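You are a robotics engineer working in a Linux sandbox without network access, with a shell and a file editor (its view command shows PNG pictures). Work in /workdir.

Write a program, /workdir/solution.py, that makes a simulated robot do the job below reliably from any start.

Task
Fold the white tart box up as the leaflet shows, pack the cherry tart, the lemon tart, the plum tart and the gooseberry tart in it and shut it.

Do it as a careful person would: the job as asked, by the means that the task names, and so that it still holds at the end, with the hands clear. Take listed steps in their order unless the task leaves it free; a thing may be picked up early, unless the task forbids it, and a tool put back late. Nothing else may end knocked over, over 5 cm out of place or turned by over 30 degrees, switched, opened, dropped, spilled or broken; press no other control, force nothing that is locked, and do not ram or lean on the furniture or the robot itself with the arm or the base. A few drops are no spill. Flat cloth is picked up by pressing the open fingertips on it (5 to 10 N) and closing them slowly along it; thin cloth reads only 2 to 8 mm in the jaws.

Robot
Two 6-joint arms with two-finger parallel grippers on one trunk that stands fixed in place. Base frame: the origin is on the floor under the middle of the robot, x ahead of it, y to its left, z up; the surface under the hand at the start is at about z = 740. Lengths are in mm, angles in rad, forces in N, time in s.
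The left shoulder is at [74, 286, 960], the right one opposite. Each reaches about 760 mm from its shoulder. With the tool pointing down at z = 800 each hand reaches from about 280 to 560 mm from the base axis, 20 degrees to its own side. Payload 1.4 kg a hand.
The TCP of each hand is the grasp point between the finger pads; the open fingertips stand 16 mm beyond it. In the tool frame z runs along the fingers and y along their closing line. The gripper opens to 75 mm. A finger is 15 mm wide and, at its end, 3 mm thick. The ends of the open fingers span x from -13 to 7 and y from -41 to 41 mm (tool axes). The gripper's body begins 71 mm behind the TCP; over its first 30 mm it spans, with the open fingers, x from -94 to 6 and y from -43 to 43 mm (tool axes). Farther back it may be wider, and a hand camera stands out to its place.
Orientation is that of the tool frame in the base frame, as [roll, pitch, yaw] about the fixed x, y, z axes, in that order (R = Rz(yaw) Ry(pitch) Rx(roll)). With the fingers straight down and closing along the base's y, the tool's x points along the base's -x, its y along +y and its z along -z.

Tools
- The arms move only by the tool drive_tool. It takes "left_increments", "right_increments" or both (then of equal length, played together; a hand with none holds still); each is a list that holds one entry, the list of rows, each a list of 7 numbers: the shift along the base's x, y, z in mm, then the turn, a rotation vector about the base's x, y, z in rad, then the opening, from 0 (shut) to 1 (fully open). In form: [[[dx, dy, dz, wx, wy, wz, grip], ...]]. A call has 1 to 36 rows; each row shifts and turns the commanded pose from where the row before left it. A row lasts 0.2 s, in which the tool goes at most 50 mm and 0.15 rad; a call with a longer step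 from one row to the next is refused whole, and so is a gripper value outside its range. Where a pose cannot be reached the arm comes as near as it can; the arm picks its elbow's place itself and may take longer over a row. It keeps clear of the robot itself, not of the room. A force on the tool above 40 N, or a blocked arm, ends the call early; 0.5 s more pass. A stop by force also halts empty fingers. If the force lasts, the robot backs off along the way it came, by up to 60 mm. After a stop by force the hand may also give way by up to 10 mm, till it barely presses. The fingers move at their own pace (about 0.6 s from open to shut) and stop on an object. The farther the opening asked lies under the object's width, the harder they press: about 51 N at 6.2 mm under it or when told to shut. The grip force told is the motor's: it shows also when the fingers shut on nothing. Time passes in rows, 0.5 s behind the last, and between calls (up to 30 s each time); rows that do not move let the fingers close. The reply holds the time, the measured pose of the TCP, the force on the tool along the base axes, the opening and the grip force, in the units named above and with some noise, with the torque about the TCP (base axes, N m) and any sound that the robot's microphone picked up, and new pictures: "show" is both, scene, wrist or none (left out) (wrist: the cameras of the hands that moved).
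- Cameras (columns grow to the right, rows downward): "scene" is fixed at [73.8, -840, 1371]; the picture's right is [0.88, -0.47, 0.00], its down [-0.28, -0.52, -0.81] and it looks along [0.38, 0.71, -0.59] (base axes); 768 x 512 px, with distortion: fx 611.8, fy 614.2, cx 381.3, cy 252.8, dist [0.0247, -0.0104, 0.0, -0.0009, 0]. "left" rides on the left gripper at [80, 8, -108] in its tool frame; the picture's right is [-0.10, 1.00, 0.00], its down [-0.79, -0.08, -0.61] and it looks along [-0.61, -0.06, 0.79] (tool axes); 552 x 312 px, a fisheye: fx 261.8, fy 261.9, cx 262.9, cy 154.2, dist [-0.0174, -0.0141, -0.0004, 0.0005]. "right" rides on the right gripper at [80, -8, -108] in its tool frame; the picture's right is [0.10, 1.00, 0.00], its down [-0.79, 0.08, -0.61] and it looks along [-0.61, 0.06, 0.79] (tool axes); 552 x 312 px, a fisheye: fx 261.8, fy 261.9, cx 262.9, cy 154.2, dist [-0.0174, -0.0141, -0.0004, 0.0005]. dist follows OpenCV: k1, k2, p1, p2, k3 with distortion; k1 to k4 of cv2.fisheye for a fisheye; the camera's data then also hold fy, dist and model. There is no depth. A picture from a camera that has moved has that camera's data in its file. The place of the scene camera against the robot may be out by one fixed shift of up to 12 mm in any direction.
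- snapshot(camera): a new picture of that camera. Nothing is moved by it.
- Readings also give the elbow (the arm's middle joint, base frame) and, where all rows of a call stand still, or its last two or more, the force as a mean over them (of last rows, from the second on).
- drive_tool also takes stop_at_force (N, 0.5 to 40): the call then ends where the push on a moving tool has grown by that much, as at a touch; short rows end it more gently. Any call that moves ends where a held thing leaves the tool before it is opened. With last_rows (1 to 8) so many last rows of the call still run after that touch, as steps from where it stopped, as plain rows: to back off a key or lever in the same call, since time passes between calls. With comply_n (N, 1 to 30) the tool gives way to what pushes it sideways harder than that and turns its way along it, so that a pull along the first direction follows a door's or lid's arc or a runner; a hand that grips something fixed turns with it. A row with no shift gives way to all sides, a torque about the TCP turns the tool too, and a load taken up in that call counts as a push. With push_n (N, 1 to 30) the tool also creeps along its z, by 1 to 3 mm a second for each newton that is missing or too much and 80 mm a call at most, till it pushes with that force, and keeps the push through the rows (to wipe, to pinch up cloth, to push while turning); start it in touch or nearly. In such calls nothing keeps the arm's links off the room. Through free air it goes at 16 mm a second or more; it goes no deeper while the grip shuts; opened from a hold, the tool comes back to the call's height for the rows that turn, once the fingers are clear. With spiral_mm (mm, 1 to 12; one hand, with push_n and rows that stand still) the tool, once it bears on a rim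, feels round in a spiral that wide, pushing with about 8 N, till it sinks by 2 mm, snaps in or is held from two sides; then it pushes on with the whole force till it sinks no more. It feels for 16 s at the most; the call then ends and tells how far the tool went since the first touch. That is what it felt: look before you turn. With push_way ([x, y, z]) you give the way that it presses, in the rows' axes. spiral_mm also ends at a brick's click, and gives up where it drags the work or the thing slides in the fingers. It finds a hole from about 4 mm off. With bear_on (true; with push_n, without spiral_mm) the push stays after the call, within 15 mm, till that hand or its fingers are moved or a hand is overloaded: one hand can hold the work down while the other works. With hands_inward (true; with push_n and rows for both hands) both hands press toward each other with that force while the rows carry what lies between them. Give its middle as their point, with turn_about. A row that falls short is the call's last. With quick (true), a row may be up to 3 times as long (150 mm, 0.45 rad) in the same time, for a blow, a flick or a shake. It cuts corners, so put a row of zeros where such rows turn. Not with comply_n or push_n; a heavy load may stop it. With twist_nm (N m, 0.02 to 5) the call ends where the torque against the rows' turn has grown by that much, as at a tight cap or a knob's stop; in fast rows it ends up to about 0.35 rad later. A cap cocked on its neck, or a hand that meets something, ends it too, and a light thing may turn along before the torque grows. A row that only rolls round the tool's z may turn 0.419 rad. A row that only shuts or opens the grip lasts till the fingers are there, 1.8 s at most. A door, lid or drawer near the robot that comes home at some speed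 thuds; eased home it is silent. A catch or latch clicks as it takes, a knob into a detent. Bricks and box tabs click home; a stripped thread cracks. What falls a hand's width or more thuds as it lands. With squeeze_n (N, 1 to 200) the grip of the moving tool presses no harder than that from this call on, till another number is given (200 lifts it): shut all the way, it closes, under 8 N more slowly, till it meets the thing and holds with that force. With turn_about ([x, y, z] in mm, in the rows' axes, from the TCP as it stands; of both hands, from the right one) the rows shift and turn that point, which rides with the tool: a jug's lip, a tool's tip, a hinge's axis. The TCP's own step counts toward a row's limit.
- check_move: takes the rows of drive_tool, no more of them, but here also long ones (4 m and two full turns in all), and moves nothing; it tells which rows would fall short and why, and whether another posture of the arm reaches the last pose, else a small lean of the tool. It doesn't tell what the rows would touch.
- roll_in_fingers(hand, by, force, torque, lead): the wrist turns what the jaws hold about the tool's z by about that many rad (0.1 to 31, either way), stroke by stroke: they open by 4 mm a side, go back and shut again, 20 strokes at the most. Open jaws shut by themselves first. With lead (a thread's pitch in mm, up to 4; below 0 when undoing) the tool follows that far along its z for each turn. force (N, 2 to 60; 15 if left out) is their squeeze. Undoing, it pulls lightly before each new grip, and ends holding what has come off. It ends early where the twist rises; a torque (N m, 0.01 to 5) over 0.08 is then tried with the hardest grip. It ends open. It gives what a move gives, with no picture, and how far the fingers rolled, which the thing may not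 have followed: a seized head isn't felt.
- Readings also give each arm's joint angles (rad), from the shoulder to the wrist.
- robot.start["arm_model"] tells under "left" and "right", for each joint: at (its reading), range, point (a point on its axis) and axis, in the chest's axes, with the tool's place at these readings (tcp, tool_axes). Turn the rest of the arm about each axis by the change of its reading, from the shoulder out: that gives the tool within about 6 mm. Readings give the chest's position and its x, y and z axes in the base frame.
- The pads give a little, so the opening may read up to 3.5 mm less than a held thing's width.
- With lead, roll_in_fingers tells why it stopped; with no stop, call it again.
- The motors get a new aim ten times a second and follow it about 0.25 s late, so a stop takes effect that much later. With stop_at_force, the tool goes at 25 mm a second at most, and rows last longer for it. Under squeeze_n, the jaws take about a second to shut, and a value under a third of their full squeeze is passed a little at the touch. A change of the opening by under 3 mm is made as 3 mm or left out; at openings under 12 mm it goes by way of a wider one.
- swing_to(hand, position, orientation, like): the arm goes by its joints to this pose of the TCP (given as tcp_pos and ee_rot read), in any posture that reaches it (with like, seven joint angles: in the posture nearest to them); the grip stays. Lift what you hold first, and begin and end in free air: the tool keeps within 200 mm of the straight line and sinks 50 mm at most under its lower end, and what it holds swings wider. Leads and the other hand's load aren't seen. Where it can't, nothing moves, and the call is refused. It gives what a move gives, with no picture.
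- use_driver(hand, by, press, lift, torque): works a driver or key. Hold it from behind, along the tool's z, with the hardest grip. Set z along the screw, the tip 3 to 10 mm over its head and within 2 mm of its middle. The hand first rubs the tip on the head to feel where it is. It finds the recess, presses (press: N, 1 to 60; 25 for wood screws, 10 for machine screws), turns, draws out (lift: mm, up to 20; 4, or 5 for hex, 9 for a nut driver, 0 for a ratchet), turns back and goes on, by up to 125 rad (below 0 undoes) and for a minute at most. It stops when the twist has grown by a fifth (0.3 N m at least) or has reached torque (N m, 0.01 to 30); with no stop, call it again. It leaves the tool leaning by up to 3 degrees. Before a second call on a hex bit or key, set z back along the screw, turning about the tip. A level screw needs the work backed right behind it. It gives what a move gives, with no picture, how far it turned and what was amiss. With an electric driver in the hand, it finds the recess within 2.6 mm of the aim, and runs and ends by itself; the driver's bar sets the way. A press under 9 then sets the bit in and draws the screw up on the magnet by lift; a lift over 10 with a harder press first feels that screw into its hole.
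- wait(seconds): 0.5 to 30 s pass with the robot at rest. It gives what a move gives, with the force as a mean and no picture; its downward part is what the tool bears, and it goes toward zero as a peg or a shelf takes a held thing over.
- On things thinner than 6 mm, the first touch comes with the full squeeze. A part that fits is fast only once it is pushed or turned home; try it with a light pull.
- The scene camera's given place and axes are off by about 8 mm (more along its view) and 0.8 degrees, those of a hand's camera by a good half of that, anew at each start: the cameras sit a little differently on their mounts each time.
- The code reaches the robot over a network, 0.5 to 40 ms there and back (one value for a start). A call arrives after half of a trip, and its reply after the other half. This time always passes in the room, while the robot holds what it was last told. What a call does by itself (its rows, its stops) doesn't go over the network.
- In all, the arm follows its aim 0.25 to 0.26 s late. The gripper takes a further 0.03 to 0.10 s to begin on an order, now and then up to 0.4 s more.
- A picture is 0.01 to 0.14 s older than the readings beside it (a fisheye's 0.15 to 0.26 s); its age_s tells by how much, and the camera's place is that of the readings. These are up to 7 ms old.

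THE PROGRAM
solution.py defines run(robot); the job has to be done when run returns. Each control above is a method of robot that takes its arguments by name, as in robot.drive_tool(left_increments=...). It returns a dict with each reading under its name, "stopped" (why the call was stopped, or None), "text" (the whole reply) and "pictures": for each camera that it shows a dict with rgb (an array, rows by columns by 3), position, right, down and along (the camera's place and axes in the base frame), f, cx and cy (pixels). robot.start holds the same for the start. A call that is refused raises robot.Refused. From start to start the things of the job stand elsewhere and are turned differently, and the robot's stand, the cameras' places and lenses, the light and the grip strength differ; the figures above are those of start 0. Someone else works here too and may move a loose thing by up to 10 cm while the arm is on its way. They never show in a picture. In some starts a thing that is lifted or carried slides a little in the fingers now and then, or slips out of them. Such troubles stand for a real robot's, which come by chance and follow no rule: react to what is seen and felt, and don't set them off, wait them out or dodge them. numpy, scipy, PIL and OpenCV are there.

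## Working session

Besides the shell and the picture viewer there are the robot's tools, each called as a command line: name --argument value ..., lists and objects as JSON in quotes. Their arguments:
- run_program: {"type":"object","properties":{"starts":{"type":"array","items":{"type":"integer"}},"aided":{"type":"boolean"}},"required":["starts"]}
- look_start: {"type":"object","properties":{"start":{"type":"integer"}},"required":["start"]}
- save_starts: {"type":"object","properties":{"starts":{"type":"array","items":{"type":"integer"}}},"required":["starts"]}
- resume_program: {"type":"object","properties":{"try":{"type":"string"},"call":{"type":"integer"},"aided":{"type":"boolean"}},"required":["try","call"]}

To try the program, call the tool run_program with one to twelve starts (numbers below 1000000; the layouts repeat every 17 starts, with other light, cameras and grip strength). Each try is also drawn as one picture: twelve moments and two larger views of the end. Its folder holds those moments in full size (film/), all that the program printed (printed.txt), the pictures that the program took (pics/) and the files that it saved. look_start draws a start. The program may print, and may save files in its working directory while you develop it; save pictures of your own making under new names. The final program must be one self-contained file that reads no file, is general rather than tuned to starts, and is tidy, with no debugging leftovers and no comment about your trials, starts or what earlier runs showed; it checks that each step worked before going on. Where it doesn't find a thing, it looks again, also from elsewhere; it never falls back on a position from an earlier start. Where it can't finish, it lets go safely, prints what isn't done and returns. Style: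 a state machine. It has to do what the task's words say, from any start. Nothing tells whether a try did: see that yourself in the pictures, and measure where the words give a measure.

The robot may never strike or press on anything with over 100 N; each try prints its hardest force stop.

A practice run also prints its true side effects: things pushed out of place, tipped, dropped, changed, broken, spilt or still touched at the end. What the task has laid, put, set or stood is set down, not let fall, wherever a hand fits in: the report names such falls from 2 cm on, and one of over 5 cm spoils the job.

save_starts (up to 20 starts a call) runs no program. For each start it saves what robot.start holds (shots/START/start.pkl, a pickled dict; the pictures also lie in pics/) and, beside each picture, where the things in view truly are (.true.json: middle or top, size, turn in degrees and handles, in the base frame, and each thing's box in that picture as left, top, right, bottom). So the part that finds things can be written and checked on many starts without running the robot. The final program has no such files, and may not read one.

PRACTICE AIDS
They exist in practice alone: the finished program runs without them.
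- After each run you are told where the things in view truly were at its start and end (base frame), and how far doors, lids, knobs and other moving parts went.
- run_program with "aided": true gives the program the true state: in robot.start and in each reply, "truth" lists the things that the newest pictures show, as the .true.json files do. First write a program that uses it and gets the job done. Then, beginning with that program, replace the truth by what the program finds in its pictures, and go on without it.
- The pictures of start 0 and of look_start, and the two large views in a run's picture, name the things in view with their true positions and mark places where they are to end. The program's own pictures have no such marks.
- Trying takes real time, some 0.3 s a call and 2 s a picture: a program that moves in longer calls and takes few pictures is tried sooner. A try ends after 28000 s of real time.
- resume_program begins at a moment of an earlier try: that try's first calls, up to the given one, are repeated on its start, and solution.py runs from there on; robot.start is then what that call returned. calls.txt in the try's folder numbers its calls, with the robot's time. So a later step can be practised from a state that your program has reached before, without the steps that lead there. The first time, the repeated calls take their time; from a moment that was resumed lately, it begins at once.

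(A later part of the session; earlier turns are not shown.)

```bash
cd /workdir/w; cat src/a_arm.py src/c_move.py; cat x26.py x24.py; cat harness.py
```

```text
"""Folds the white tart box, packs the four tarts in it and shuts it.

Lengths are in mm, forces in N, joint angles in rad; tool and fold angles are in degrees.
"""
import contextlib
import copy
import functools
import itertools
from collections import Counter, namedtuple

import cv2
import numpy as np
from scipy.spatial.distance import cdist
from scipy.spatial.transform import Rotation

X, Y, Z = np.eye(3)
TABLE = 740.0
HANDS = ('left', 'right')


class Trouble(Exception):
    """The job cannot go on."""


class Upset(Exception):
    """Things are not as the step in hand took them to be."""


# ---------------------------------------------------------------- geometry

def vec(*v):
    return np.array(v, float)


def unit(v):
    return v / (np.linalg.norm(v, axis=-1, keepdims=True) + 1e-12)


def sin(deg):
    return np.sin(np.radians(deg))


def cos(deg):
    return np.cos(np.radians(deg))


def rot(w):
    return cv2.Rodrigues(np.array(w, float))[0]


def turn(axis, deg):
    return rot(axis * np.radians(deg))


def rotvec(R):
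    return Rotation.from_matrix(R).as_rotvec()


def ori(yaw=0, pitch=0, roll=0):
    """Tool axes: fingers down and camera toward -x at zero; pitch leans the hand to the camera's side."""
    return turn(Z, yaw) @ turn(X, roll) @ turn(Y, 180 - pitch)


def other(hand):
    return HANDS[hand == 'left']


# ---------------------------------------------------------------- the arms

JOINTS = [0, 1, 3, 4, 5, 6]
SERVO = vec(80, 80, 80, 10, 10, 10) * 1000
FLEX = vec(0.05, 0.05, 0.12, 0.07, 0.07, 0.1) / SERVO
FRICTION = vec(3.5, 12, 7.5, 6.5, 7.5, 5.5) / 1000
LEVER = vec(1.5, 2, 1.5, 1, 1, 0.5)
SHOULDER, UPPER, FORE, WRIST, ELBOW_SET = 20.0, 264.0, 252.24, 74.0, 0.2402
WRIST_IN_TOOL = vec(-44.05, 0, -166.3)
OPEN, AJAR = 75.0, 30.0
TIP = vec(0, 0, 16)
PALM = vec(-94, 0, -62)

# Spheres that wrap a hand and forearm: link, centre, radius, and the way they ride with the fingers.
HULL = np.array(
    [(0, x, s * y, z, r, s * ride) for s in (-1, 1) for x, y, z, r, ride in (
        (-3, 2, 10, 7, 1), (-7, 6, -18, 11, 1), (-5, 14, -46, 12, 1), (-35, 8, -42, 12, 1),
        (-90, 25, -62, 7, -1), (2, 33, -76, 6, 1), (-50, 44, -86, 8, 0), (-92, 33, -82, 9, 0))]
    + [(0, -44, 0, -100, 28, 0), (0, -43, 0, -159, 32, 0), (0, 88, 0, -124, 15, 0), (0, 40, 0, -125, 9, 0),
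       (1, 72, 0, 0, 32, 0), (1, 13, 0, 4, 31, 0), (2, 0, 8, 8, 48, 0), (2, 0, 70, 50, 31, 0),
       (3, 0, 9, -14, 49, 0), (3, 0, 0, -95, 32, 0), (3, 0, 0, -170, 30, 0)])
HULL_LINK, HULL_RADIUS = HULL[:, 0].astype(int), HULL[:, 4]

Way = namedtuple('Way', 'at R opening force point', defaults=(np.zeros(3), TIP))
Way.__doc__ = 'The tool with axes R, its own spot `point` at `at`, exerting `force` there.'


class Arm:
    """One arm: its kinematics, what is known of its errors, and what it was last told."""

    def __init__(self, name, start):
        self.name = name
        self.side = 1 if name == 'left' else -1
        self.root = vec(60, 300 * self.side, 960)
        self.limits = np.array(start['arm_model'][name]['range'])[JOINTS]
        self.errors = np.zeros(18)
        self.holding = None
        self.read(start)
        self.let_go()

    def read(self, reply):
        self.q = np.array(reply[self.name + '_joint angles'])[JOINTS]
        self.tcp = np.array(reply[self.name + '_tcp_pos'])
        self.axes = Rotation.from_euler('xyz', reply[self.name + '_ee_rot']).as_matrix()
        self.opening, self.grip = reply[self.name + '_opening'], reply[self.name + '_grip_force']
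        self.borne = reply[self.name + '_force'][2]

    def let_go(self):
        """Takes the present readings as the command, as the robot does after a stop."""
        self.command = self.tcp, self.axes
        self.aim = self.q.copy()
        self.lead = np.zeros(6)
        self.torque = np.zeros(6)
        self.force = np.zeros(3)
        self.asked = min(self.opening, OPEN)

    @property
    def offset(self):
        return self.errors[:6] + self.errors[6:12]

    def true_joints(self):
        return self.q + self.offset - FLEX * self.torque

    def told(self, q, torque):
        """The joint angles to ask for, so that the joints stand at q under these torques."""
        return q - self.offset + (FLEX + 1 / SERVO) * torque

    def forward(self, q):
        """The TCP, the tool's axes, and a point on and the direction of each joint's axis."""
        s = self.side
        out = vec(np.cos(q[0]), -s * np.sin(q[0]), 0)
        across = vec(-out[1], out[0], 0)
        link = lambda a: np.sin(a) * out + np.cos(a) * Z
        shoulder = self.root + SHOULDER * out
        elbow = shoulder + UPPER * link(q[1])
        cuff = elbow + FORE * link(q[1] + q[2] - ELBOW_SET)
        lean = q[1] + q[2] + q[3]
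        wrist = cuff + WRIST * link(lean)
        n = link(lean + np.pi / 2)
        z = np.sin(q[4]) * link(lean) - s * np.cos(q[4]) * across
        m = np.cos(q[4]) * s * link(lean) + np.sin(q[4]) * across
        c6, s6 = np.cos(q[5]), s * np.sin(q[5])
        R = np.array([c6 * n - s6 * m, s6 * n + c6 * m, z]).T
        return (wrist - R @ WRIST_IN_TOOL, R, np.array([self.root, shoulder, elbow, cuff, wrist, wrist]),
                np.array([-s * Z, across, across, across, -s * n, -s * z]))

    def inverse(self, tcp, R):
        """The joint angles for a pose, and the reach that is left over."""
        s = self.side
        w = tcp + R @ WRIST_IN_TOOL - self.root
        a = np.arctan2(w[1], w[0])
        out, across, z = vec(np.cos(a), np.sin(a), 0), vec(-np.sin(a), np.cos(a), 0), R[:, 2]
        lean = np.arctan2(z @ out, z[2]) % (2 * np.pi)
        n = np.cos(lean) * out - np.sin(lean) * Z
        r, h = w @ out - SHOULDER - WRIST * np.sin(lean), w[2] - WRIST * np.cos(lean)
        d = np.hypot(r, h)
        bend = np.arccos(np.clip((d * d - UPPER ** 2 - FORE ** 2) / (2 * UPPER * FORE), -1, 1))
        up = np.arctan2(r, h) - np.arctan2(FORE * np.sin(bend), UPPER + FORE * np.cos(bend))
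        q = vec(-s * a, up, bend + ELBOW_SET, lean - up - bend - ELBOW_SET,
                np.arccos(np.clip(-s * z @ across, -1, 1)), s * np.arctan2(n @ R[:, 1], n @ R[:, 0]))
        return q, UPPER + FORE - d

    def solve(self, way):
        """True joint angles and joint torques for a way point, and how far it is from being out of reach."""
        q, spare = self.inverse(way.at - way.R @ way.point, way.R)
        torque = np.zeros(6)
        if np.any(way.force):
            _, _, points, axes = self.forward(q)
            torque = np.cross(axes, way.at - points) @ way.force
        told = self.told(q, torque)
        low, high = np.minimum(told, q - self.offset + 0.03), np.maximum(told, q - self.offset - 0.03)
        room = min((low - self.limits[:, 0]).min(), (self.limits[:, 1] - high).min(), low[2] - ELBOW_SET - 0.2)
        return q, torque, min(200 * room + min(spare, 0), 100 * (0.52 - np.linalg.norm(torque / SERVO * LEVER)))

    def links(self, q):
        """Origins and axes of the tool, the wrist, the cuff and the forearm."""
        tcp, R, points, axes = self.forward(q)
        pairs = ((self.side * axes[4], R[:, 2]), (axes[3], unit(points[4] - points[3])),
                 (axes[3], unit(points[3] - points[2])))
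        return points[[0, 4, 3, 3]] + np.outer([1, 0, 0, 0], tcp - points[0]), \
            np.array([R] + [np.array([x, np.cross(z, x), z]).T for x, z in pairs])

    def hull(self, q, opening):
        origins, frames = self.links(q)
        centres = HULL[:, 1:4] + np.outer(HULL[:, 5], Y) * opening / 2
        return origins[HULL_LINK] + np.einsum('nij,nj->ni', frames[HULL_LINK], centres)

    def here(self, point=TIP):
        """The way point that the arm is holding."""
        tcp, R = self.forward(self.aim + self.offset)[:2]
        return Way(tcp + R @ point, R, self.asked, self.force, point)

    def shortfall(self, way):
        """How far the tool is from a way point, and the further force that would take it there."""
        tcp, R, points, axes = self.forward(self.true_joints())
        miss = way.at - tcp - R @ way.point
        J = np.cross(axes, way.at - points)
        return miss, np.linalg.solve(J.T @ (J * (FLEX + 1 / SERVO)[:, None]), miss)

    def row(self, way):
        """The drive row that takes the arm on to a way point, with friction and give allowed for."""
        q, self.torque, _ = self.solve(way)
        aim = q - self.offset
        self.lead = np.clip(self.lead + 8 * (aim - self.aim), -FRICTION, FRICTION)
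        self.aim, self.force, self.asked = aim, way.force, 0 if self.holding else way.opening
        tcp, R = self.forward(self.told(q, self.torque) + self.lead)[:2]
        row = [*(tcp - self.command[0]), *rotvec(R @ self.command[1].T), np.clip(self.asked / OPEN, 0, 1)]
        self.command = tcp, R
        return np.array(row)

    def correct(self):
        """Makes up for what the joints fell short of their aim in free air; gives the miss at the fingertips."""
        miss = self.aim - self.q
        wrong = np.abs(miss) > 0.0015
        overshot = np.where(miss * self.lead < 0, 0.4 * miss.clip(-0.008, 0.008), 0)
        self.command = self.forward(self.aim + self.lead - (miss - overshot) * wrong)[:2]
        self.lead = np.where(wrong, np.sign(miss) * FRICTION, self.lead)
        (a, A), (b, B) = self.forward(self.aim)[:2], self.forward(self.q)[:2]
        return np.linalg.norm(a - b + (A - B) @ TIP)


# ---------------------------------------------------------------- moving

def between(a, b, step, twist):
    """How many rows it takes from one way point to the next."""
    return max(1, int(np.ceil(max(
        np.linalg.norm(b.at - a.at) / step, np.linalg.norm(rotvec(b.R @ a.R.T)) / twist,
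        np.linalg.norm(b.force - a.force) / 2.5))))


def blend(a, b, share):
    return Way(a.at + (b.at - a.at) * share, rot(rotvec(b.R @ a.R.T) * share) @ a.R, b.opening,
               a.force + (b.force - a.force) * share, b.point)


def by_point(way, point):
    """The same way point, told by another spot of the tool."""
    return way._replace(at=way.at + way.R @ (point - way.point), point=point)


class Rig:
    """The robot's two arms and cameras."""

    def __init__(self, robot):
        self.robot = robot
        self.arms = {h: Arm(h, robot.start) for h in HANDS}
        self.box = Tracker(self.arms, robot.start)
        self.table = Table(self.box)
        self.clicks = 0
        self.slipped = False

    def take(self, reply):
        for arm in self.arms.values():
            arm.read(reply)
        self.clicks += str(reply.get('heard')).count('click')
        return reply

    def drive(self, ways, **options):
        """Drives one row to each way point; tells whether all were played."""
        rows = {h: [] for h in ways}
        for i in range(max(len(w) for w in ways.values())):
            steps = {h: self.arms[h].row(w[min(i, len(w) - 1)]) for h, w in ways.items()}
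            parts = 1 + int(max(max(np.linalg.norm(s[:3]) / 49, np.linalg.norm(s[3:6]) / 0.148) for s in steps.values()))
            for h, step in steps.items():
                rows[h] += [np.r_[step[:6] / parts, step[6]].tolist()] * parts
        for first in range(0, len(rows[h]), 36):
            calls = {h + '_increments': [rows[h][first:first + 36]] for h in ways}
            reply = self.take(self.robot.drive_tool(**calls, show='none', **options))
            if reply['stopped'] or 'out of reach' in reply['text']:
                self.halt(ways, reply['stopped'])
                return False
        return True

    def halt(self, moving, reason):
        """A stop leaves both hands slack, so one that was pressing takes that up again."""
        pressing = {h: [arm.here()] for h, arm in self.arms.items() if reason and h not in moving and arm.force.any()}
        for h in HANDS if reason else moving:
            self.arms[h].let_go()
        if pressing:
            self.follow(pressing)
        self.slipped = 'left the tool' in str(reason)

    def follow(self, paths, step=30.0, twist=0.11, **options):
        """Takes the hands along straight lines through their way points, in step with each other."""
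        rows = {h: [] for h in paths}
        now = {h: self.arms[h].here() for h in paths}
        for i in range(max(len(p) for p in paths.values())):
            goals = {h: p[min(i, len(p) - 1)] for h, p in paths.items()}
            now = {h: by_point(now[h], goals[h].point) for h in paths}
            count = max(between(now[h], goals[h], step, twist) for h in paths)
            for h in paths:
                rows[h] += [blend(now[h], goals[h], (k + 1) / count) for k in range(count)]
            now = goals
        return self.drive(rows, **options)

    def insist(self, paths, **options):
        """Follows way points, and does so again if it was only the card slipping in the jaws that stopped it."""
        for _ in range(3):
            if self.follow(paths, **options):
                return True
            if not self.slipped:
                break
        return False

    def push_along(self, hand, ways, most, **options):
        """Follows way points against a load, pushing harder, up to `most`, wherever the tool falls short."""
        extra = np.zeros(3)
        for way in ways:
            for _ in range(3):
                force = way.force + extra
                force *= min(1, most / (np.linalg.norm(force) + 1e-6))
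                if not self.insist({hand: [way._replace(force=force)]}, step=8, **options):
                    return False
                miss, wanting = self.arms[hand].shortfall(way)
                extra = force - way.force + 0.7 * wanting * min(1, 5 / np.linalg.norm(wanting))
                if np.linalg.norm(miss) < 5:
                    break
        return True

    def swing(self, goals):
        """Takes the hands to their goals by even turns of the joints."""
        ends = {h: (self.arms[h].aim + self.arms[h].offset, self.arms[h].solve(g)[0]) for h, g in goals.items()}
        pace = vec(0.06, 0.06, 0.07, 0.09, 0.11, 0.11)
        count = 1 + int(max(np.linalg.norm((b - a) / pace) for a, b in ends.values()))
        return self.drive({h: [Way(*self.arms[h].forward(q)[:2], goals[h].opening, point=np.zeros(3))
                               for q in np.linspace(a, b, count + 1)[1:]] for h, (a, b) in ends.items()})

    def view(self, hand):
        view = View(self.robot.snapshot(camera=hand)['pictures'][hand], self.box.screens(hand, self.table.in_slots().values()))
        self.box.forget_play(hand)
        self.box.see_fingers(hand, view)
        return view

    def settle(self, goals):
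        """Brings hands that are in free air right to their way points."""
        self.follow({h: [goal] for h, goal in goals.items()})
        for _ in range(3):
            if max([self.arms[h].correct() for h in goals]) < 1.0:
                break
            self.drive({h: [goal] for h, goal in goals.items()})
from harness import *
run=sys.argv[1].replace('s','_start'); ims=[]
for n in sys.argv[2:]:
    _,hand,box,pic,T,fresh=pickle.load(open('/workdir/runs/%s/look_%s.pkl'%(run,n),'rb')); im=pic['rgb'].copy(); cv2.putText(im,n,(5,20),0,0.6,(255,0,0),2); ims.append(im)
ims+=[ims[0]*0]*(-len(ims)%2)
cv2.imwrite('m.png',np.vstack([np.hstack(ims[i:i+2]) for i in range(0,len(ims),2)])[...,::-1])
from harness import *
run,n0,n1=sys.argv[1].replace('s','_start'),int(sys.argv[2]),int(sys.argv[3]); nm=sys.argv[4]
j=ck(run,max(n for n in [int(f.split('_')[-1][:-4]) for f in glob.glob('/workdir/runs/%s/ck_*'%run)] if n<=n0)); j.table.upturned=set()
for n in range(n0,n1):
    f='/workdir/runs/%s/look_%d.pkl'%(run,n)
    if os.path.exists(f):
        _,hand,box,pic,T,fresh=pickle.load(open(f,'rb')); j.table.box=box
        v=View(pic,box.screens(hand,[])); foot,s=j.table.match(hand,v,None,vec(*map(float,sys.argv[5:7]),TABLE),220); P=vec(*T[nm+' tart']['centre'])
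        f2,s2=j.table.match(hand,v,None,P-10*Z,30)
        print(n,hand[0],'best %.2f'%s,foot[:2]-P[:2],'local %.2f'%s2,f2[:2]-P[:2])
import sys,os,pickle,time,copy,glob,traceback
sys.path.insert(0,'/workdir/w'); exec(open('/workdir/w/build.py').read())
import sol
from sol import *
np.set_printoptions(suppress=True,precision=1,linewidth=220)
SH={'right side':'near side','left side':'far side','right front ear':'near front ear','left front ear':'far front ear','right back ear':'near back ear','left back ear':'far back ear','front wall':'front','wall top':'rim','inner wall':'inner','back wall':'back','lid':'lid','right lid wing':'near wing','left lid wing':'far wing','lid flap':'flap'}
AB={n:''.join(w[0] for w in n.split()).upper() if ' ' in n else n[:2] for n in PANELS}
LOG=[None]
def log(*a,**k):
    if LOG[0]: print(*a,**k,file=LOG[0],flush=True)
    else: print(*a,**k)
class Tap:
    mute=()
    def __init__(s,robot,n=0):
        s.robot=robot; s.start=robot.start; s.Refused=robot.Refused; s.n=n; s.T={}; s.fresh=set(); s.fake=type(robot).__name__=='Fake'; s.t=0
        s.f=open('tap.pkl','wb'); s.note('start',{},robot.start)
        if not s.fake: LOG[0]=open('log.txt','w')
    def note(s,name,k,r):
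        if r.get('truth'): s.fresh=set()
        for t in r.get('truth') or []:
            n=t['name'].replace('white tart box','').strip() or 'box'; n=SH.get(n,n); s.T[n]=t; s.fresh.add(n)
        pickle.dump((s.n,name,k,{a:b for a,b in r.items() if a!='pictures'}),s.f); s.f.flush(); s.r=r; s.t=r.get('t',s.t)
        ex=[l for l in r.get('text','').split('\n') if l and not l.startswith(('t:','left_','right_','chest','left joints','right joints','pictures','stops so far','stopped in'))]
        if name=='drive_tool' and (ex or r.get('stopped')): log('    #%d >>'%s.n,r.get('stopped') or '',' | '.join(ex)[:200])
    def __getattr__(s,name):
        f=getattr(s.robot,name)
        def call(**k):
            s.n+=1; r=f(**k); s.note(name,k,r); return r
        return call
    def true(s,box=None,tol=0):
        b=s.T.get('box'); o=''
        if b:
            y=(b['yaw'])%360-180; c=np.array(b['centre'][:2])-turn(Z,y)[:2,1]*1.8
            o='(%.0f %.0f y%d%s)'%(*c,y,' tilt%d'%b['tilt'] if b['tilt'] else '')
        if box is not None: o+=' d(%+.0f %+.0f %+.1f)'%(*(box.origin[:2]-c),box.yaw-y) if b else ' est(%.0f %.0f %.1f)'%(*box.origin[:2],box.yaw)
        last=s.__dict__.setdefault('shown',{})
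        for n in list(PANELS)[1:]:
            t=s.T[n]['now'] if n in s.fresh else None; e=box[n] if box is not None else t or 0
            if abs(e-last.get(n,(0,0))[0])>3 or t is not None and (abs(t-last.get(n,(0,0))[1])>3 or abs(t-e)>5) or tol<0 and abs(e)>2:
                o+=' %s=%s'%(AB[n],'?' if t is None else '%.0f'%t)+('/%.0f'%e if box is not None else '')+('!' if t is not None and abs(t-e)>7 else ''); last[n]=e,e if t is None else t
        return o
    def peek(s,box=None,tag=''):
        s.snapshot(camera='scene'); log('    #%d %s'%(s.n,tag),s.true(box))
def save(job,tap):
    if tap.fake: return
    job.robot=None; pickle.dump(job,open('ck_%d.pkl'%tap.n,'wb')); job.robot=tap
def ck(run,n): return pickle.load(open(glob.glob('/workdir/runs/%s*/ck_%d.pkl'%(run,n))[0],'rb'))
def load(run,n,robot):
    job=ck(run,n); job.robot=Tap(robot,n); job.box.tap=None; job.__dict__.setdefault('dropped',{}); job.table.__dict__.setdefault('upturned',set())
    if job.robot.fake: robot.adopt(job)
    TAP[0]=job.robot; return job
def fresh(robot):
    TAP[0]=Tap(robot); return Job(TAP[0])
TAP=[None]
def calls(run):
    f=open(glob.glob('/workdir/runs/%s*/tap.pkl'%run)[0] if not os.path.exists('/workdir/runs/%s/tap.pkl'%run) else '/workdir/runs/%s/tap.pkl'%run,'rb')
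    while True:
        try: yield pickle.load(f)
        except EOFError: return
def wrap(cls,name):
    def deco(f):
        old=getattr(cls,name); setattr(cls,name,lambda s,*a,**k:f(old,s,*a,**k))
    return deco
@wrap(Rig,'view')
def _(old,j,hand):
    v=old(j,hand); t=j.robot
    if not t.fake: pickle.dump((t.n,hand,j.box,t.r['pictures'][hand],dict(t.T),set(t.fresh)),open('look_%d.pkl'%t.n,'wb'))
    return v
SHARES=[]
@wrap(Tracker,'trial')
def _(old,b,*a):
    r=old(b,*a); SHARES.append(r[:2]); return r
@wrap(Tracker,'see_carton')
def _(old,b,hand,view,*a):
    SHARES.clear(); r=old(b,hand,view,*a)
    if TAP[0]: log('    #%d %s %s%s'%(TAP[0].n,hand[0],'q' if r else 'FAIL','/'.join('%.2f'%x[0] for x in (SHARES if len(SHARES)<8 else [max(SHARES,key=lambda x:x[1]),SHARES[0],SHARES[1]]))),TAP[0].true(b))
    return r
@wrap(Worker,'accept')
def _(old,j,options,enough):
    seen=[]
    def spy():
        for g in options: g=list(g); seen.extend(g); yield g
    try: r=old(j,spy(),enough)
    except Upset: log('    NO PLAN'); raise
    fmt=lambda p:'%s%s'%(getattr(p,'name',''),tuple(round(x) if isinstance(x,float) else x for x in p.variant))
    log('    room %.0f'%max(x[0] for x in seen),*[fmt(p).replace("'","").replace(', ',',') for p in (r if isinstance(r,tuple) else [r])]); return r
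def tarts(j):
    T=j.robot.T; o=''
    for n,f in j.table.feet().items():
        t=T.get(n+' tart'); o+=' %s%s'%(n[0].upper() if n in j.table.packed else n[0]+'~'*(n in j.table.upturned),'(%.0f %.0f)'%tuple(f[:2]))
        if t and n+' tart' in j.robot.fresh:
            o+='d(%+.0f %+.0f)'%tuple(f[:2]-t['centre'][:2])+(' tilt%d'%t['tilt'] if t['tilt'] else '')
            if j.in_carton(f) and 'box' in T: o+='in(%.0f %.0f z%.0f)'%tuple((vec(*t['centre'])-T['box']['centre'])@turn(Z,T['box']['yaw']-180)+(0,1.8,0))
    return o
for nm in ('find_tarts','spot_tart','count_packed'):
    @wrap(Worker,nm)
    def _(old,j,*a,nm=nm,**k):
        try: return old(j,*a,**k)
        finally: log('    #%d %s'%(j.robot.n,nm),tarts(j))
@wrap(Folder,'grip_point')
def _(old,j,hand,view):
    r=old(j,hand,view); log('    grip',r,'w%.1f'%j.arms[hand].opening); return r
@wrap(Worker,'carry')
def _(old,j,hand,goal):
    f=j.follow; seen=[]
    j.follow=lambda p,**k:(seen.append(p),f(p,**k))[1]
    try: r=old(j,hand,goal)
    finally: del j.follow
    log('    carry',*(['(%.0f %.0f %.0f)'%tuple((w.at-j.box.origin)@j.box.R) for w in seen[0][hand][1:-1]] if seen else ['NO ROUTE'])); return r
STOP=[99]
@wrap(Job,'advance')
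def _(old,j):
    if j.stage>=STOP[0]: raise Trouble('dev stop')
    save(j,j.robot); log('#%d t%.0f %s'%(j.robot.n,j.robot.t,j.next_state()[0]))
    if j.stage==1 and not j.tries['raise a side']: log('    goal',j.goal,'edge',j.table.edge,'in way',j.in_the_way(j.goal))
    old(j)
@wrap(Worker,'withdraw')
def _(old,j):
    e=sys.exc_info()
    if e[0]: log('    UPSET in',' < '.join(f.name for f in traceback.extract_tb(e[2])[::-1][:4]))
    old(j)
def finish(j):
    t=j.robot; save(j,t)
    if not t.fake:
        j.park('right'); j.go({'left':j.lookout('left',*j.box.at(0,70,0)[:2],-30,5)}); t.snapshot(camera='left'); log('END #%d t%.0f'%(t.n,t.t),t.true(j.box,-1)); j.park('left')
def start_no(): return int(os.getcwd().split('start')[-1])
def angles(t,cams=('left',),tag=''):
    for c in cams: t.snapshot(camera=c)
    log('    #%d %s'%(t.n,tag),' '.join('%s=%.0f'%(AB[n],t.T[n]['now']) for n in ('front','rim','inner','near side','far side','near front ear','far front ear') if n in t.fresh))
```

```bash
cd /workdir/w; cat src/d_plan.py
```

```text
# ---------------------------------------------------------------- ways of working the card

SIDES = ('far side', 'near side')
EARS = ('far back ear', 'far front ear', 'near back ear', 'near front ear')
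WINGS = ('far wing', 'near wing')
BEND_TO = {'side': 149, 'rim': 161, 'wing': 157, 'flap': 114}


def rest_angle(bent):
    """Where a crease comes to rest after it has been bent this far."""
    return max(0.0, 0.55 * bent - 5)


def fold_steps(length, inside, start, most, end):
    """Fold angle, roll and opening while the outer finger turns a panel over, the inner one standing `inside`."""
    height, roll, stuck, steps = length * sin(start), 0.0, True, []
    for angle in np.arange(start, end, 2.0):
        edge = vec(inside + length * cos(angle), length * sin(angle))
        on_face = np.degrees(np.arctan2(27 * sin(angle) + 1.5, inside + 27 * cos(angle)))
        if angle - roll < 90:
            stuck = stuck and np.hypot(*edge) > height + 5 and angle - roll <= 60
            if stuck:
                wanted = np.degrees(np.arctan2(edge[1], edge[0]) - np.arcsin(height / np.hypot(*edge)))
                if wanted > most and angle - roll < 50:
                    break
                stuck = wanted <= most
                roll = min(wanted, most)
            else:
                roll = min(most, max(roll, min(roll + 1.5, on_face)))
            width = edge @ vec(cos(roll), sin(roll))
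        else:
            roll = min(roll + 1.5, most, on_face)
            width = inside * sin(angle) / sin(angle - roll)
            if inside * sin(roll) / sin(angle - roll) < 14 or edge @ vec(cos(roll), sin(roll)) < 4:
                break
        steps.append((angle, roll, width + 1.5 * sin(min(angle, 90))))
    return steps


def reach_and_bend(box, name):
    """How far a panel reaches from its crease and how far it is bent; the rim counts with the inner wall."""
    names = ['rim', 'inner'] if name == 'rim' else [name]
    return sum(PANELS[n].length for n in names) - 3 * (name == 'rim'), sum(box[n] for n in names)


class Bite:
    """One hand across a crease: the inner finger pins the card down, the outer one turns the panel over."""

    def __init__(self, box, name, hand, along, flip, pitch, most):
        self.name, self.hand, self.variant = name, hand, (hand, along, flip, pitch, most)
        panel, (length, start) = PANELS[name], reach_and_bend(box, name)
        self.touched = [p.name for p in FOLDS if panel.index in p.chain] + [n for n in PANELS if 'ear' in n and name == 'rim']
        start = np.clip(start, 0, 80)
        flat, self.attempt = start < 7, (name, hand, along, flip, pitch, start // 7)
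        out, axis = box.R @ panel.out, box.R @ panel.axis
        crease = box.at(panel.hinge * np.abs(panel.out) + along * np.abs(panel.axis) + Z * CARD)
        R = box.R @ ori(flip + 90 * abs(panel.out[0]), pitch)
        corner = 7 if pitch > 0 else -10
        if flat:
            R = turn(Z, 10 * np.sign(corner * np.cross(out, R[:, 0])[2])) @ R
        sense = np.sign(out @ R[:, 1])
        inside = min(OPEN - 4 - length * cos(start), length + 9)
        end = BEND_TO[name.split()[-1]]
        steps = fold_steps(length, inside, start, min(most, 24) if flat and name != 'rim' else most, end)
        self.reached = steps[-1][0]
        pinning, self.squeeze, lead = (25, 17, 12) if flat else (19, 10, 8) if start < 50 else (14, 14, 3)

        def way(roll, width, asked, press=0.0, lift=0.0, share=1.0, aside=0.0):
            pin = Way(crease - (inside + 1.5 - aside) * out + lift * Z, turn(axis, roll) @ R, asked,
                      -press * Z - press * np.clip(0.22 - roll / 120, 0, 0.22) * out,
                      vec(corner, -sense * (width / 2 + 1.5), 16))
            return by_point(pin, pin.point * (1, 2 * share - 1, 1))

        dip, aside = -4.0 if flat else -1.0, 10 * sin(start)
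        self.hover = way(0, OPEN, OPEN, lift=max(45, length * sin(start) + 20), aside=aside)
        self.near = way(dip, OPEN, OPEN, lift=11, aside=aside)
        self.land = [way(dip, OPEN, OPEN, lift=5), way(dip, OPEN, OPEN, 5, share=0.6),
                     way(dip, OPEN, OPEN, pinning, share=0.85)]
        asked, marks = OPEN, steps[:1]
        for step in steps:
            if abs(step[1] - marks[-1][1]) > 3.5 or marks[-1][2] - step[2] > 3.5 or step is steps[-1]:
                marks.append(step)
        self.work = [way(dip * part, steps[0][2], steps[0][2] - min(less, lead), pinning, share=0.85) for part, less in (
            (1, 4), (0.95, 4), (0.9, 4), (0.8, 8), (0.65, 8), (0.5, 12), (0.35, 12), (0.2, 12))[::1 if flat else 3]]
        for angle, roll, width in marks:
            wanted = width - np.interp(angle - roll, (25, 80), (lead, 1))
            if wanted < asked - 3:
                asked = wanted
            self.work.append(way(roll, width, asked, pinning))
        self.axis, self.out, self.crease, self.sense, self.corner = axis, out, crease, sense, corner
        if inside > length + 4 and end > 160:
            self.reached, grip = 180, inside - 29
            self.work += [way(12, grip + 1, grip, 12, share=0.6), way(6, grip, grip, 16, share=0.3),
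                          way(2, grip, grip, 18, share=0.15), way(1, grip, grip, 18, share=0.15)]
            marks = [(0, 17, 64), (0, 23, grip + 14), (0, 23, grip + 4), (0, 16, grip - 4), (0, 6, grip - 8)]
        else:
            marks = marks[::-3][::-1]
        self.leave = [way(roll, min(OPEN, width + 8), min(OPEN, width + 8), 12) for _, roll, width in marks[::-1]]
        self.leave += [way(0, OPEN, OPEN, 8), way(0, OPEN, OPEN, lift=5), way(0, OPEN, OPEN, lift=15, aside=aside),
                       way(0, OPEN, OPEN, lift=72, aside=aside)]

    def ways(self):
        return [self.hover, self.near, self.land[-1]] + self.work[::-3] + self.leave[::2]


def bites(box, names):
    along = {'side': (0, -30, 30, -60, 60), 'wing': (-232, -208, -258), 'flap': (0, -40, 40), 'rim': (0, -10, 10)}
    pitches = lambda name: (-5, 5) if reach_and_bend(box, name)[1] < 7 else (-5, 5, -20, 20)
    for most in (38, 33, 29, 22):
        yield [Bite(box, name, *variant, most) for name in names
               for variant in itertools.product(HANDS, along[name.split()[-1]], (0, 180), pitches(name))]


class Hold:
    """Shut fingers press the carton down."""
    touched, panel = (), None

    def __init__(self, box, hand, v, yaw, pitch, roll, force=12):
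        self.hand, self.variant = hand, (hand, v, yaw, pitch, roll, force)
        R = box.R @ turn(X, roll) @ ori(yaw, pitch)
        way = lambda lift, press=0: Way(box.at(0, v, CARD + lift), R, 0, -press * Z, vec(7 if pitch > 0 else -3, 0, 16))
        self.hover, self.near = way(75), way(10)
        self.take, self.leave = [way(0, 4), way(0, force)], [way(0), self.near, self.hover]

    def ways(self):
        return [self.hover, self.take[-1]]


def holds(box, hand, places, force=12):
    side = 1 if hand == 'left' else -1
    return [Hold(box, hand, v, side * yaw, pitch, -side * roll, force)
            for v, yaw, pitch, roll in itertools.product(places, (-70, -35, 0, 35), (5, 20), (0, 15, 28))]


class Drag(Hold):
    """Shut fingers press lightly on the flat blank and slide it along."""
    touched = tuple(PANELS)

    def __init__(self, box, shift, *variant):
        super().__init__(box, *variant)
        down = self.take[-1]
        pull = 0.4 * np.linalg.norm(down.force) * unit(shift)
        self.work = [down._replace(at=down.at + k * shift, force=down.force + pull) for k in np.linspace(0, 1, 7)[1:]]
        self.leave = [way._replace(at=way.at + shift) for way in self.leave]

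    def ways(self):
        return super().ways() + self.work[1::2] + self.leave[-1:]


def drags(box, shift):
    for v in (-50, 0, 50, -150):
        yield [Drag(box, shift, hand, v, yaw, pitch, 0, 7)
               for hand, yaw, pitch in itertools.product(HANDS, (-35, 0, 35), (5, 20, 35))]


class Carry:
    """The jaws take a side wall by its upper edge and slide the whole carton to another place."""

    def __init__(self, box, goal, name, hand, along, flip, pitch):
        self.hand, self.variant = hand, (name, hand, along, flip, pitch)
        side = PANELS[name]
        self.touched, self.panel = tuple(PANELS), name

        def way(share, opening, out=0.0, stand=max(box[name], 80)):
            twin = box.moved(share * (goal - box.origin), -share * box.yaw)
            at, R = twin.placed(name, (114 + out) * side.out + along * Y, {name: stand})
            return Way(at, R @ turn(side.axis, -90) @ ori(90 + flip, pitch), opening, point=np.zeros(3))

        self.hover, self.near = way(0, OPEN, 70, box[name]), way(0, 30, 0, box[name])
        self.take = [self.near._replace(opening=0)] * 6
        self.work = [way(share, 0) for share in np.linspace(0, 1, 5)]
        self.leave = [way(1, 30)] * 3 + [way(1, 30, 45), way(1, OPEN, 70)]

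    def ways(self):
        return [self.hover, self.near] + self.work + self.leave[-1:]


def handles(box):
    return [name for name in SIDES if box[name] > 45]


def carries(box, goal):
    for places in ((15,), (-15, 45)):
        yield [Carry(box, goal, *variant)
               for variant in itertools.product(handles(box), HANDS, places, (0, 180), (-15, 0, 15, 30))]


class Brace:
    """The jaws take a side wall, stand it upright and press the carton down by it."""

    def __init__(self, box, name, hand, along, pitch):
        self.hand, self.variant = hand, (name, hand, along, pitch)
        side = PANELS[name]
        self.touched, self.panel = (name,), name

        def way(stand, opening, out=0.0, press=0.0):
            at, R = box.placed(name, (110 + out) * side.out + along * Y, {name: stand})
            return Way(at, R @ turn(side.axis, -90) @ ori(90, pitch), opening, -press * Z, np.zeros(3))

        self.hover, self.near = way(box[name], OPEN, 70), way(box[name], 30)
        self.take = [self.near._replace(opening=0)] * 6 + [way(88, 0, 0, 4), way(92, 0, 0, 15)]
        self.ease = way(88, 0, 0, 15)
        self.leave = [way(85, 0)] + [way(85, 30)] * 3 + [way(85, 30, 45), way(85, OPEN, 70)]

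    def ways(self):
        return [self.hover, self.near, self.take[-1], self.leave[-1]]


def braces(box, names, hand):
    return [Brace(box, name, hand, along, pitch) for name in names for along in (-15, -30) for pitch in (42, 50)]


class EarTwist:
    """The jaws take an ear by its upper edge and turn it about its crease."""

    def __init__(self, box, name, hand, flip, lean, upright, ahead):
        self.name, self.hand, self.variant = name, hand, (hand, flip, lean, upright, ahead)
        ear = PANELS[name]
        side = FOLDS[ear.parent - 1]
        self.touched, self.panel = (name, side.name), name
        down = -cos(lean) * side.out - sin(lean) * ear.out
        axes = np.array([np.cross(flip * Z, down), flip * Z, down]).T

        def way(angle, opening, lift=0.0, lead=0.0, stand=upright):
            at = box.placed(name, 132 * side.out + ear.hinge * Y + 33 * ear.out, {name: angle, side.name: stand})[0]
            R = box.placed(name, ear.hinge, {name: angle + lead, side.name: stand})[1] @ axes
            return Way(at + lift * Z, R, opening, point=vec(-4, 0, 0))

        first, stand = np.clip(box[name], 0, 90), box[side.name]
        self.hover, self.near = (way(first, OPEN, 60, ahead, stand), way(first, 36, 0, ahead, stand))
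        self.take = [way(first + ahead / 2, 0, 0, ahead / 2, stand)] * 6
        self.work = [way(angle, 0) for angle in np.linspace(first + ahead + 8, 152, 14)]
        self.leave = [way(angle, 0) for angle in (135, 120, 105, 90)] + [way(88, 30)] * 3 + [way(88, 30, 40),
                                                                                        way(88, OPEN, 60)]

    def ways(self):
        return [self.hover, self.near] + self.work[::-3] + self.leave[-1:]


def ear_twists(box, name):
    for ahead in (0, 18, 32):
        yield [EarTwist(box, name, *variant, ahead)
               for variant in itertools.product(HANDS, (1, -1), (0, 14, -14, 26), (78, 87))]


class Lift:
    """The jaws take a panel that stands up, and by it raise the wall that it hangs on."""

    def __init__(self, box, wall, name, hand, along, pitch, pivot, high):
        self.hand, self.variant = hand, (name, hand, along, pitch, pivot, high)
        self.touched, self.panel = [p.name for p in FOLDS if INDEX[wall] in p.chain], name
        panel, first, bent = PANELS[name], box[wall], box[name]
        least, weight = (42, 4.5) if wall == 'front' else (85, 1.8)

        def way(raised, bent, opening, out=0.0, pull=0.0):
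            spot = along * np.abs(panel.axis) + panel.hinge * np.abs(panel.out) + (panel.length - 20 + out) * panel.out
            at, R = box.placed(name, spot, {wall: raised, name: bent})
            normal = box.placed(wall, spot, {wall: raised})[1][:, 2]
            R = R @ turn(panel.axis, -90) @ ori(90 * abs(panel.out[0]), pitch + pivot * raised / high)
            return Way(at, R, opening, pull * normal, np.zeros(3))

        self.rest, last = rest_angle(high), min(bent, 1.45 * least + 5)
        self.hover, self.near = way(first, bent, OPEN, 65), way(first, bent, 34)
        self.take = [way(first, bent, 0)] * 6
        self.work = [way(first + (high - first) * k, bent + (least - bent) * k, 0, pull=weight * min(1, 3 * k))
                     for k in np.linspace(0, 1, 8)[1:]]
        self.leave = [way(raised, (last + least) / 2, 0) for raised in ((high + self.rest) / 2, self.rest - 5)]
        self.leave += [way(self.rest - 5, last, opening, out) for opening, out in [(34, 0)] * 3 + [(34, 45), (OPEN, 65)]]

    def ways(self):
        return [self.hover, self.near] + self.work[::-3] + self.leave[-1:]


def lifts(box, wall):
    if wall == 'front':
        yield [Lift(box, wall, 'inner', 'left', u, pitch, 0, 62) for u in (0, -14, 14) for pitch in (5, 18, -10)]
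    else:
        for high in (80, 66, 54):
            yield [Lift(box, wall, name, 'right', -232, pitch, end - pitch, high)
                   for name in ('near wing', 'far wing') for pitch in (5, 20) for end in (35, 52)]


class WallRoll:
    """One finger pushes the front wall upright, the other rolls the inner wall over the ears.

    The jaws then hold both walls together while the palm presses the tabs down into their slots.
    """
    touched = ('front', 'rim', 'inner', 'near front ear', 'far front ear', 'near side', 'far side')

    def __init__(self, box, hand, u, pitch):
        self.hand, self.variant = hand, (hand, u, pitch)
        crease = PANELS['front'].hinge[1]

        def way(inward, z, opening, lean, push=(0, 0), pitch=pitch):
            tip = vec(7 if pitch > 0 else -10, -(opening / 2 + 1.5), 16)
            return Way(box.at(u, crease - inward, z), box.R @ turn(X, -lean) @ ori(0, pitch), opening,
                       box.R @ vec(0, -push[0], push[1]), tip)

        def behind(front, lean, push):
            return way(46.5 * cos(lean) - 48 * cos(front) - 2, 46.5 * sin(lean) + 48 * sin(front), 45, lean, push)

        front, tilt = box['front'], box['front'] + box['rim'] + box['inner'] - 90
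        over = lambda a, off=42: way(off * sin(a) - 58 * cos(front), off * cos(a) + 1.5 + 58 * sin(front), 45, 42)
        self.hover, self.near = over(tilt - 14, 95)._replace(opening=OPEN), over(tilt - 22)
        self.stand = [over(a) for a in np.linspace(tilt, 45, 3)]
        self.stand += [behind(a, np.interp(a, (60, 88), (42, 33)), np.interp(a, (front, 65), (0, 4.5)) * vec(sin(a), cos(a)))
                       for a in np.linspace(front + 8, 88, 5)]
        self.stand += [way(39, 58, 43, 18, (3.5, -5))]
        self.roll = [way(38, 49, 41, 12, (3, -10)), way(33, 40, 35, 10, (2, -14)), way(27, 32, 28, 6, (1, -14)),
                     way(18, 26, 19, 2, (0, -8))]
        self.pinch = [way(9.5, 24, 9.5, 0, (0, -4))._replace(opening=0)] * 8
        tilted = by_point(way(9.5, 30, 9.5, 0, pitch=-28)._replace(opening=0), PALM)
        press = lambda force, opening: Way(tilted.at * (1, 1, 0) + (TABLE + 55) * Z, tilted.R, opening, -force * Z, PALM)
        self.tilt = [tilted, press(10, 0), press(21, 0)]
        self.press = 3 * [press(*step) for step in ((27, 0), (28, 9.6), (30, 13), (30, 0), (6, 0))]
        self.leave = [tilted._replace(opening=opening) for opening in (13, 30, 30)]
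        self.leave += [way(20, 72, 31, 0, pitch=-15), way(42, 110, OPEN, 0)]
        if tilt > 42:
            low = behind(front - 14, 42, (0, 0))
            self.near, self.stand[:3] = low._replace(at=low.at - 25 * low.R[:, 2]), [low]
            self.hover = low._replace(at=low.at - 60 * low.R[:, 2] + 25 * Z, opening=OPEN)
        if front > 80:
            self.hover, self.near, self.stand, self.roll = self.leave[-1], self.leave[-2], [], []

    def ways(self):
        return [self.hover, self.near] + self.stand[::2] + self.roll[::2] + self.pinch[:1] + self.press[2:3] + self.leave[-2:]


def wall_rolls(box):
    yield [WallRoll(box, 'left', -50, pitch) for pitch in (-5, 5, -15)]


class Stop:
    """Two fingertips stand against the front wall, so that the carton cannot slide away."""
    touched = ('front', 'rim', 'inner', 'near front ear', 'far front ear')

    def __init__(self, box, hand, yaw, pitch, roll):
        self.hand, self.variant = hand, (hand, yaw, pitch, roll)
        R = box.R @ turn(Y, roll) @ ori(yaw, pitch)
        way = lambda v, z: Way(box.at(0, v, z), R, 50, point=vec(7 if pitch < 0 else -13, 0, 16))
        self.hover, self.near, self.press = way(118, 95)._replace(opening=OPEN), way(104, 38), way(90, 38)
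        self.leave = [self.near, way(150, 60), way(160, 130)]

    def ways(self):
        return [self.hover, self.press, self.leave[-1]]


def stops(box, hand):
    return [Stop(box, hand, yaw, pitch, roll) for yaw, pitch in ((90, -25), (90, -35), (90, -15)) for roll in (0, -8)]


class LidPush:
    """A fingertip pushes the lid from behind: first to stand the back wall up, later to bring the lid over.

    For that the jaws are open, and the rear finger ends against the back wall.
    """
    touched = ('back', 'lid', 'flap', 'near wing', 'far wing')

    def __init__(self, box, shutting, hand, pitch):
        self.hand, self.variant = hand, (hand, pitch)
        opening = OPEN * shutting

        def way(back, lid, along, lean, off=0.0, push=0.0):
            at, R = box.placed('lid', vec(0, -135.8 - along, -1.5 - off), {'back': back, 'lid': lid})
            return Way(at, box.R @ turn(X, lean) @ ori(0, pitch), opening, push * R[:, 2], vec(0, opening / 2 + 2, 16))

        back, lid = box['back'], box['lid']
        if shutting:
            self.hover, self.near = way(back, lid, 175, 40, 45), way(back, lid, 100, 45, 25)
            self.work = [way(back + (90 - back) * k, max(lid, 28 * k), 90 - 36 * k, 45 - 3 * k, 8 - 8 * k, 2 * k)
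                         for k in np.linspace(0, 1, 5)]
            self.work += [way(*step, 0, 2.5) for step in ((90, 42, 55, 42), (90, 52, 60, 40), (89, 59, 63, 39))
                          if step[1] > lid]
            self.home = way(88, 65, 67, 39.5, 0, 2)
            self.leave = [self.home._replace(at=self.home.at + box.R @ vec(0, -25, up), force=0 * Z) for up in (15, 90)]
        else:
            self.near = way(back, lid, 178, 35, 25)
            self.hover = self.near._replace(at=self.near.at + box.R @ vec(0, -15, 70))
            self.work = [way(back + 4, lid, 152, 35, 14)] + [
                way(a, lid + 15 * k, 150 - 35 * k, 35, 14 - 14 * k, 1.5)
                for a, k in zip(np.linspace(back + 14, 88, 5), np.linspace(0, 1, 5))]
            self.home = way(91, 34, 85, 30, 0, 3)
            self.leave = [way(90, 25, 100, 33), way(70, 20, 125, 38), way(42, 15, 150, 42, 10), way(42, 15, 200, 35, 30)]

    def ways(self):
        return [self.hover, self.near] + self.work[::2] + [self.home, self.leave[-1]]


def lid_pushes(box, shutting):
    yield [LidPush(box, shutting, 'right', pitch) for pitch in (5, 20, -10)]


class Tuck:
    """One finger brings the lid down while the other bends the flap in behind the front wall."""
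    touched = tuple(PANELS)

    def __init__(self, box, hand, pitch):
        self.hand, self.variant = hand, (hand, pitch)
        flap = min(box['flap'], 85)

        def way(lid, flap, lever, down=0.0, inward=0.0, off=0.0):
            folds = {'back': 88, 'lid': lid, 'flap': flap}
            upper = box.placed('lid', vec(0, -271, -1.5 - off), folds)[0]
            lower = box.placed('flap', vec(0, -298.8 - lever, -1.5 - off), folds)[0]
            _, v, z = (upper - lower) @ box.R
            R = box.R @ turn(X, -np.degrees(np.arctan2(z, -v))) @ ori(0, pitch)
            return Way((upper + lower) / 2, R, min(np.hypot(v, z), OPEN), box.R @ vec(0, -inward, -down),
                       vec(7 if pitch > 0 else -10, 0, 16))

        self.near = way(62, flap, 44, off=10)._replace(opening=OPEN)
        self.hover = self.near._replace(at=self.near.at + box.R @ vec(0, 10, 30))
        self.work = [way(68, flap + 3, 37, 1), way(69, (flap + 110) / 2, 33, 1.5, 1.5), way(70, 110, 28, 1.5, 3.5),
                     way(76, 108, 26, 2, 3.5), way(80, 102, 25, 3, 3)]
        self.work.append(way(85, 96, 16, 2, 1))
        last = way(83, 92, 18, off=3)
        self.leave = [last._replace(at=last.at + box.R @ vec(0, v, z)) for v, z in ((0, 0), (6, 12), (20, 60))]

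    def ways(self):
        return [self.hover] + self.work[::2] + self.leave[-1:]


def tucks(box):
    yield [Tuck(box, 'left', pitch) for pitch in (5, 18, -10)]


class LidPress:
    """Shut fingertips press the lid home."""
    touched = tuple(PANELS)

    def __init__(self, box, hand, yaw, pitch):
        self.hand, self.variant = hand, (hand, yaw, pitch)
        way = lambda z, press=0: Way(box.at(0, 55, z), box.R @ ori(yaw, pitch), 0, -press * Z, vec(7, 0, 16))
        self.hover, self.near = way(150)._replace(opening=OPEN), way(90)
        self.work = [way(72, 3), way(62, 4), way(55, 4)]
        self.leave = [way(56), way(75), way(110), self.hover]

    def ways(self):
        return [self.hover, self.work[-1]]


def lid_presses(box):
    yield [LidPress(box, 'left', yaw, pitch) for yaw in (0, -35) for pitch in (5, 20)]


GRIP, PAD = vec(-3, 0, 0), vec(-3, 0, 8)
SLOTS = [vec(u, v, CARD) for v in (-38, 26) for u in (33, -33)]


class Grasp:
    """The jaws stand on both sides of a tart's rim, to take it or to set it down."""
    touched = ()

    def __init__(self, foot, name, hand, yaw, pitch, opening, grip=GRIP):
        self.foot, self.tart, self.hand, self.variant = foot, name, hand, (name, hand, yaw, pitch, opening)
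        R = ori(yaw, pitch)
        way = lambda up, back=0: Way(foot + (TART_HEIGHT + up) * Z - back * R[:, 2], R, opening, point=grip)
        boxed = opening < OPEN
        self.hover, self.near, self.down = way(50 + 20 * boxed, 50), way(36 + 32 * boxed), way(0)

    def ways(self):
        return [self.hover, self.near, blend(self.near, self.down, 0.7), self.down]


class Flip(Grasp):
    """A tart that lies face down is tipped onto its edge, taken anew there, and tipped on till it stands."""

    def __init__(self, foot, name, hand, yaw, pitch, opening):
        super().__init__(foot, name, hand, yaw, pitch, opening, PAD + 6.5 * Z @ ori(yaw, pitch))
        way = lambda pitch, up, opening=66: Way(foot + up * Z, ori(yaw, pitch), opening, point=PAD)
        self.tip, self.on_edge, self.anew = [way(pitch, 42), way(5, 42), way(54, 42)], way(54, 26), way(pitch - 3, 24)
        self.stand, self.upright = [way(pitch - 3, 40), way(40, 36)], way(40, 16, OPEN)
        self.leave = [way(40, 60, OPEN), way(5, 90, OPEN)]

    def ways(self):
        return super().ways() + self.tip + [self.on_edge, self.anew, self.upright] + self.leave


class Route:
    """A hand that holds a tart goes straight from corner to corner."""
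    touched = ()

    def __init__(self, hand, corners):
        self.hand, self.corners = hand, corners
        self.legs = [(a, b, between(a, b, 20, 0.15)) for a, b in itertools.pairwise(corners)]
        self.length = sum(count for _, _, count in self.legs)

    def ways(self):
        return [blend(a, b, k / count)._replace(opening=OPEN) for a, b, count in self.legs for k in range(count + 1)]


def grasps(foot, name, arm, pitch, opening, headings=(0, -25, 25, -50, 50, -90, 90)):
    """Grasps whose heading is told from the line between the arm's root and the tart."""
    x, y, _ = foot - arm.root
    return [Grasp(foot, name, arm.name, np.degrees(np.arctan2(y, x)) + heading, pitch, opening) for heading in headings]


def boxed_grasps(box, foot, name, arm, pitch):
    return [Grasp(foot, name, arm.name, box.yaw + yaw + more, pitch, 64) for yaw in (45, -45, 135, -135)
            for more in (0, -15, 15)]


def flips(foot, name):
    return [Flip(foot, name, hand, yaw, -35, OPEN) for hand in HANDS for yaw in range(-130, 131, 20)]
```

```bash
cd /workdir/w; export OMP_NUM_THREADS=1 OPENBLAS_NUM_THREADS=1; python x26.py 100s24 919 923 974 1025; ls /workdir/runs/100_start24/look_* | tr '\n' ' ' | sed 's#/workdir/runs/100_start24/##g'
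```

```text
look_1002.pkl look_1003.pkl look_1007.pkl look_1008.pkl look_1012.pkl look_1013.pkl look_1017.pkl look_1018.pkl look_1025.pkl look_878.pkl look_883.pkl look_893.pkl look_898.pkl look_908.pkl look_919.pkl look_923.pkl look_932.pkl look_936.pkl look_937.pkl look_941.pkl look_942.pkl look_946.pkl look_947.pkl look_951.pkl look_952.pkl look_956.pkl look_957.pkl look_961.pkl look_962.pkl look_966.pkl look_967.pkl look_974.pkl look_983.pkl look_987.pkl look_988.pkl look_992.pkl look_993.pkl look_997.pkl look_998.pkl 
```

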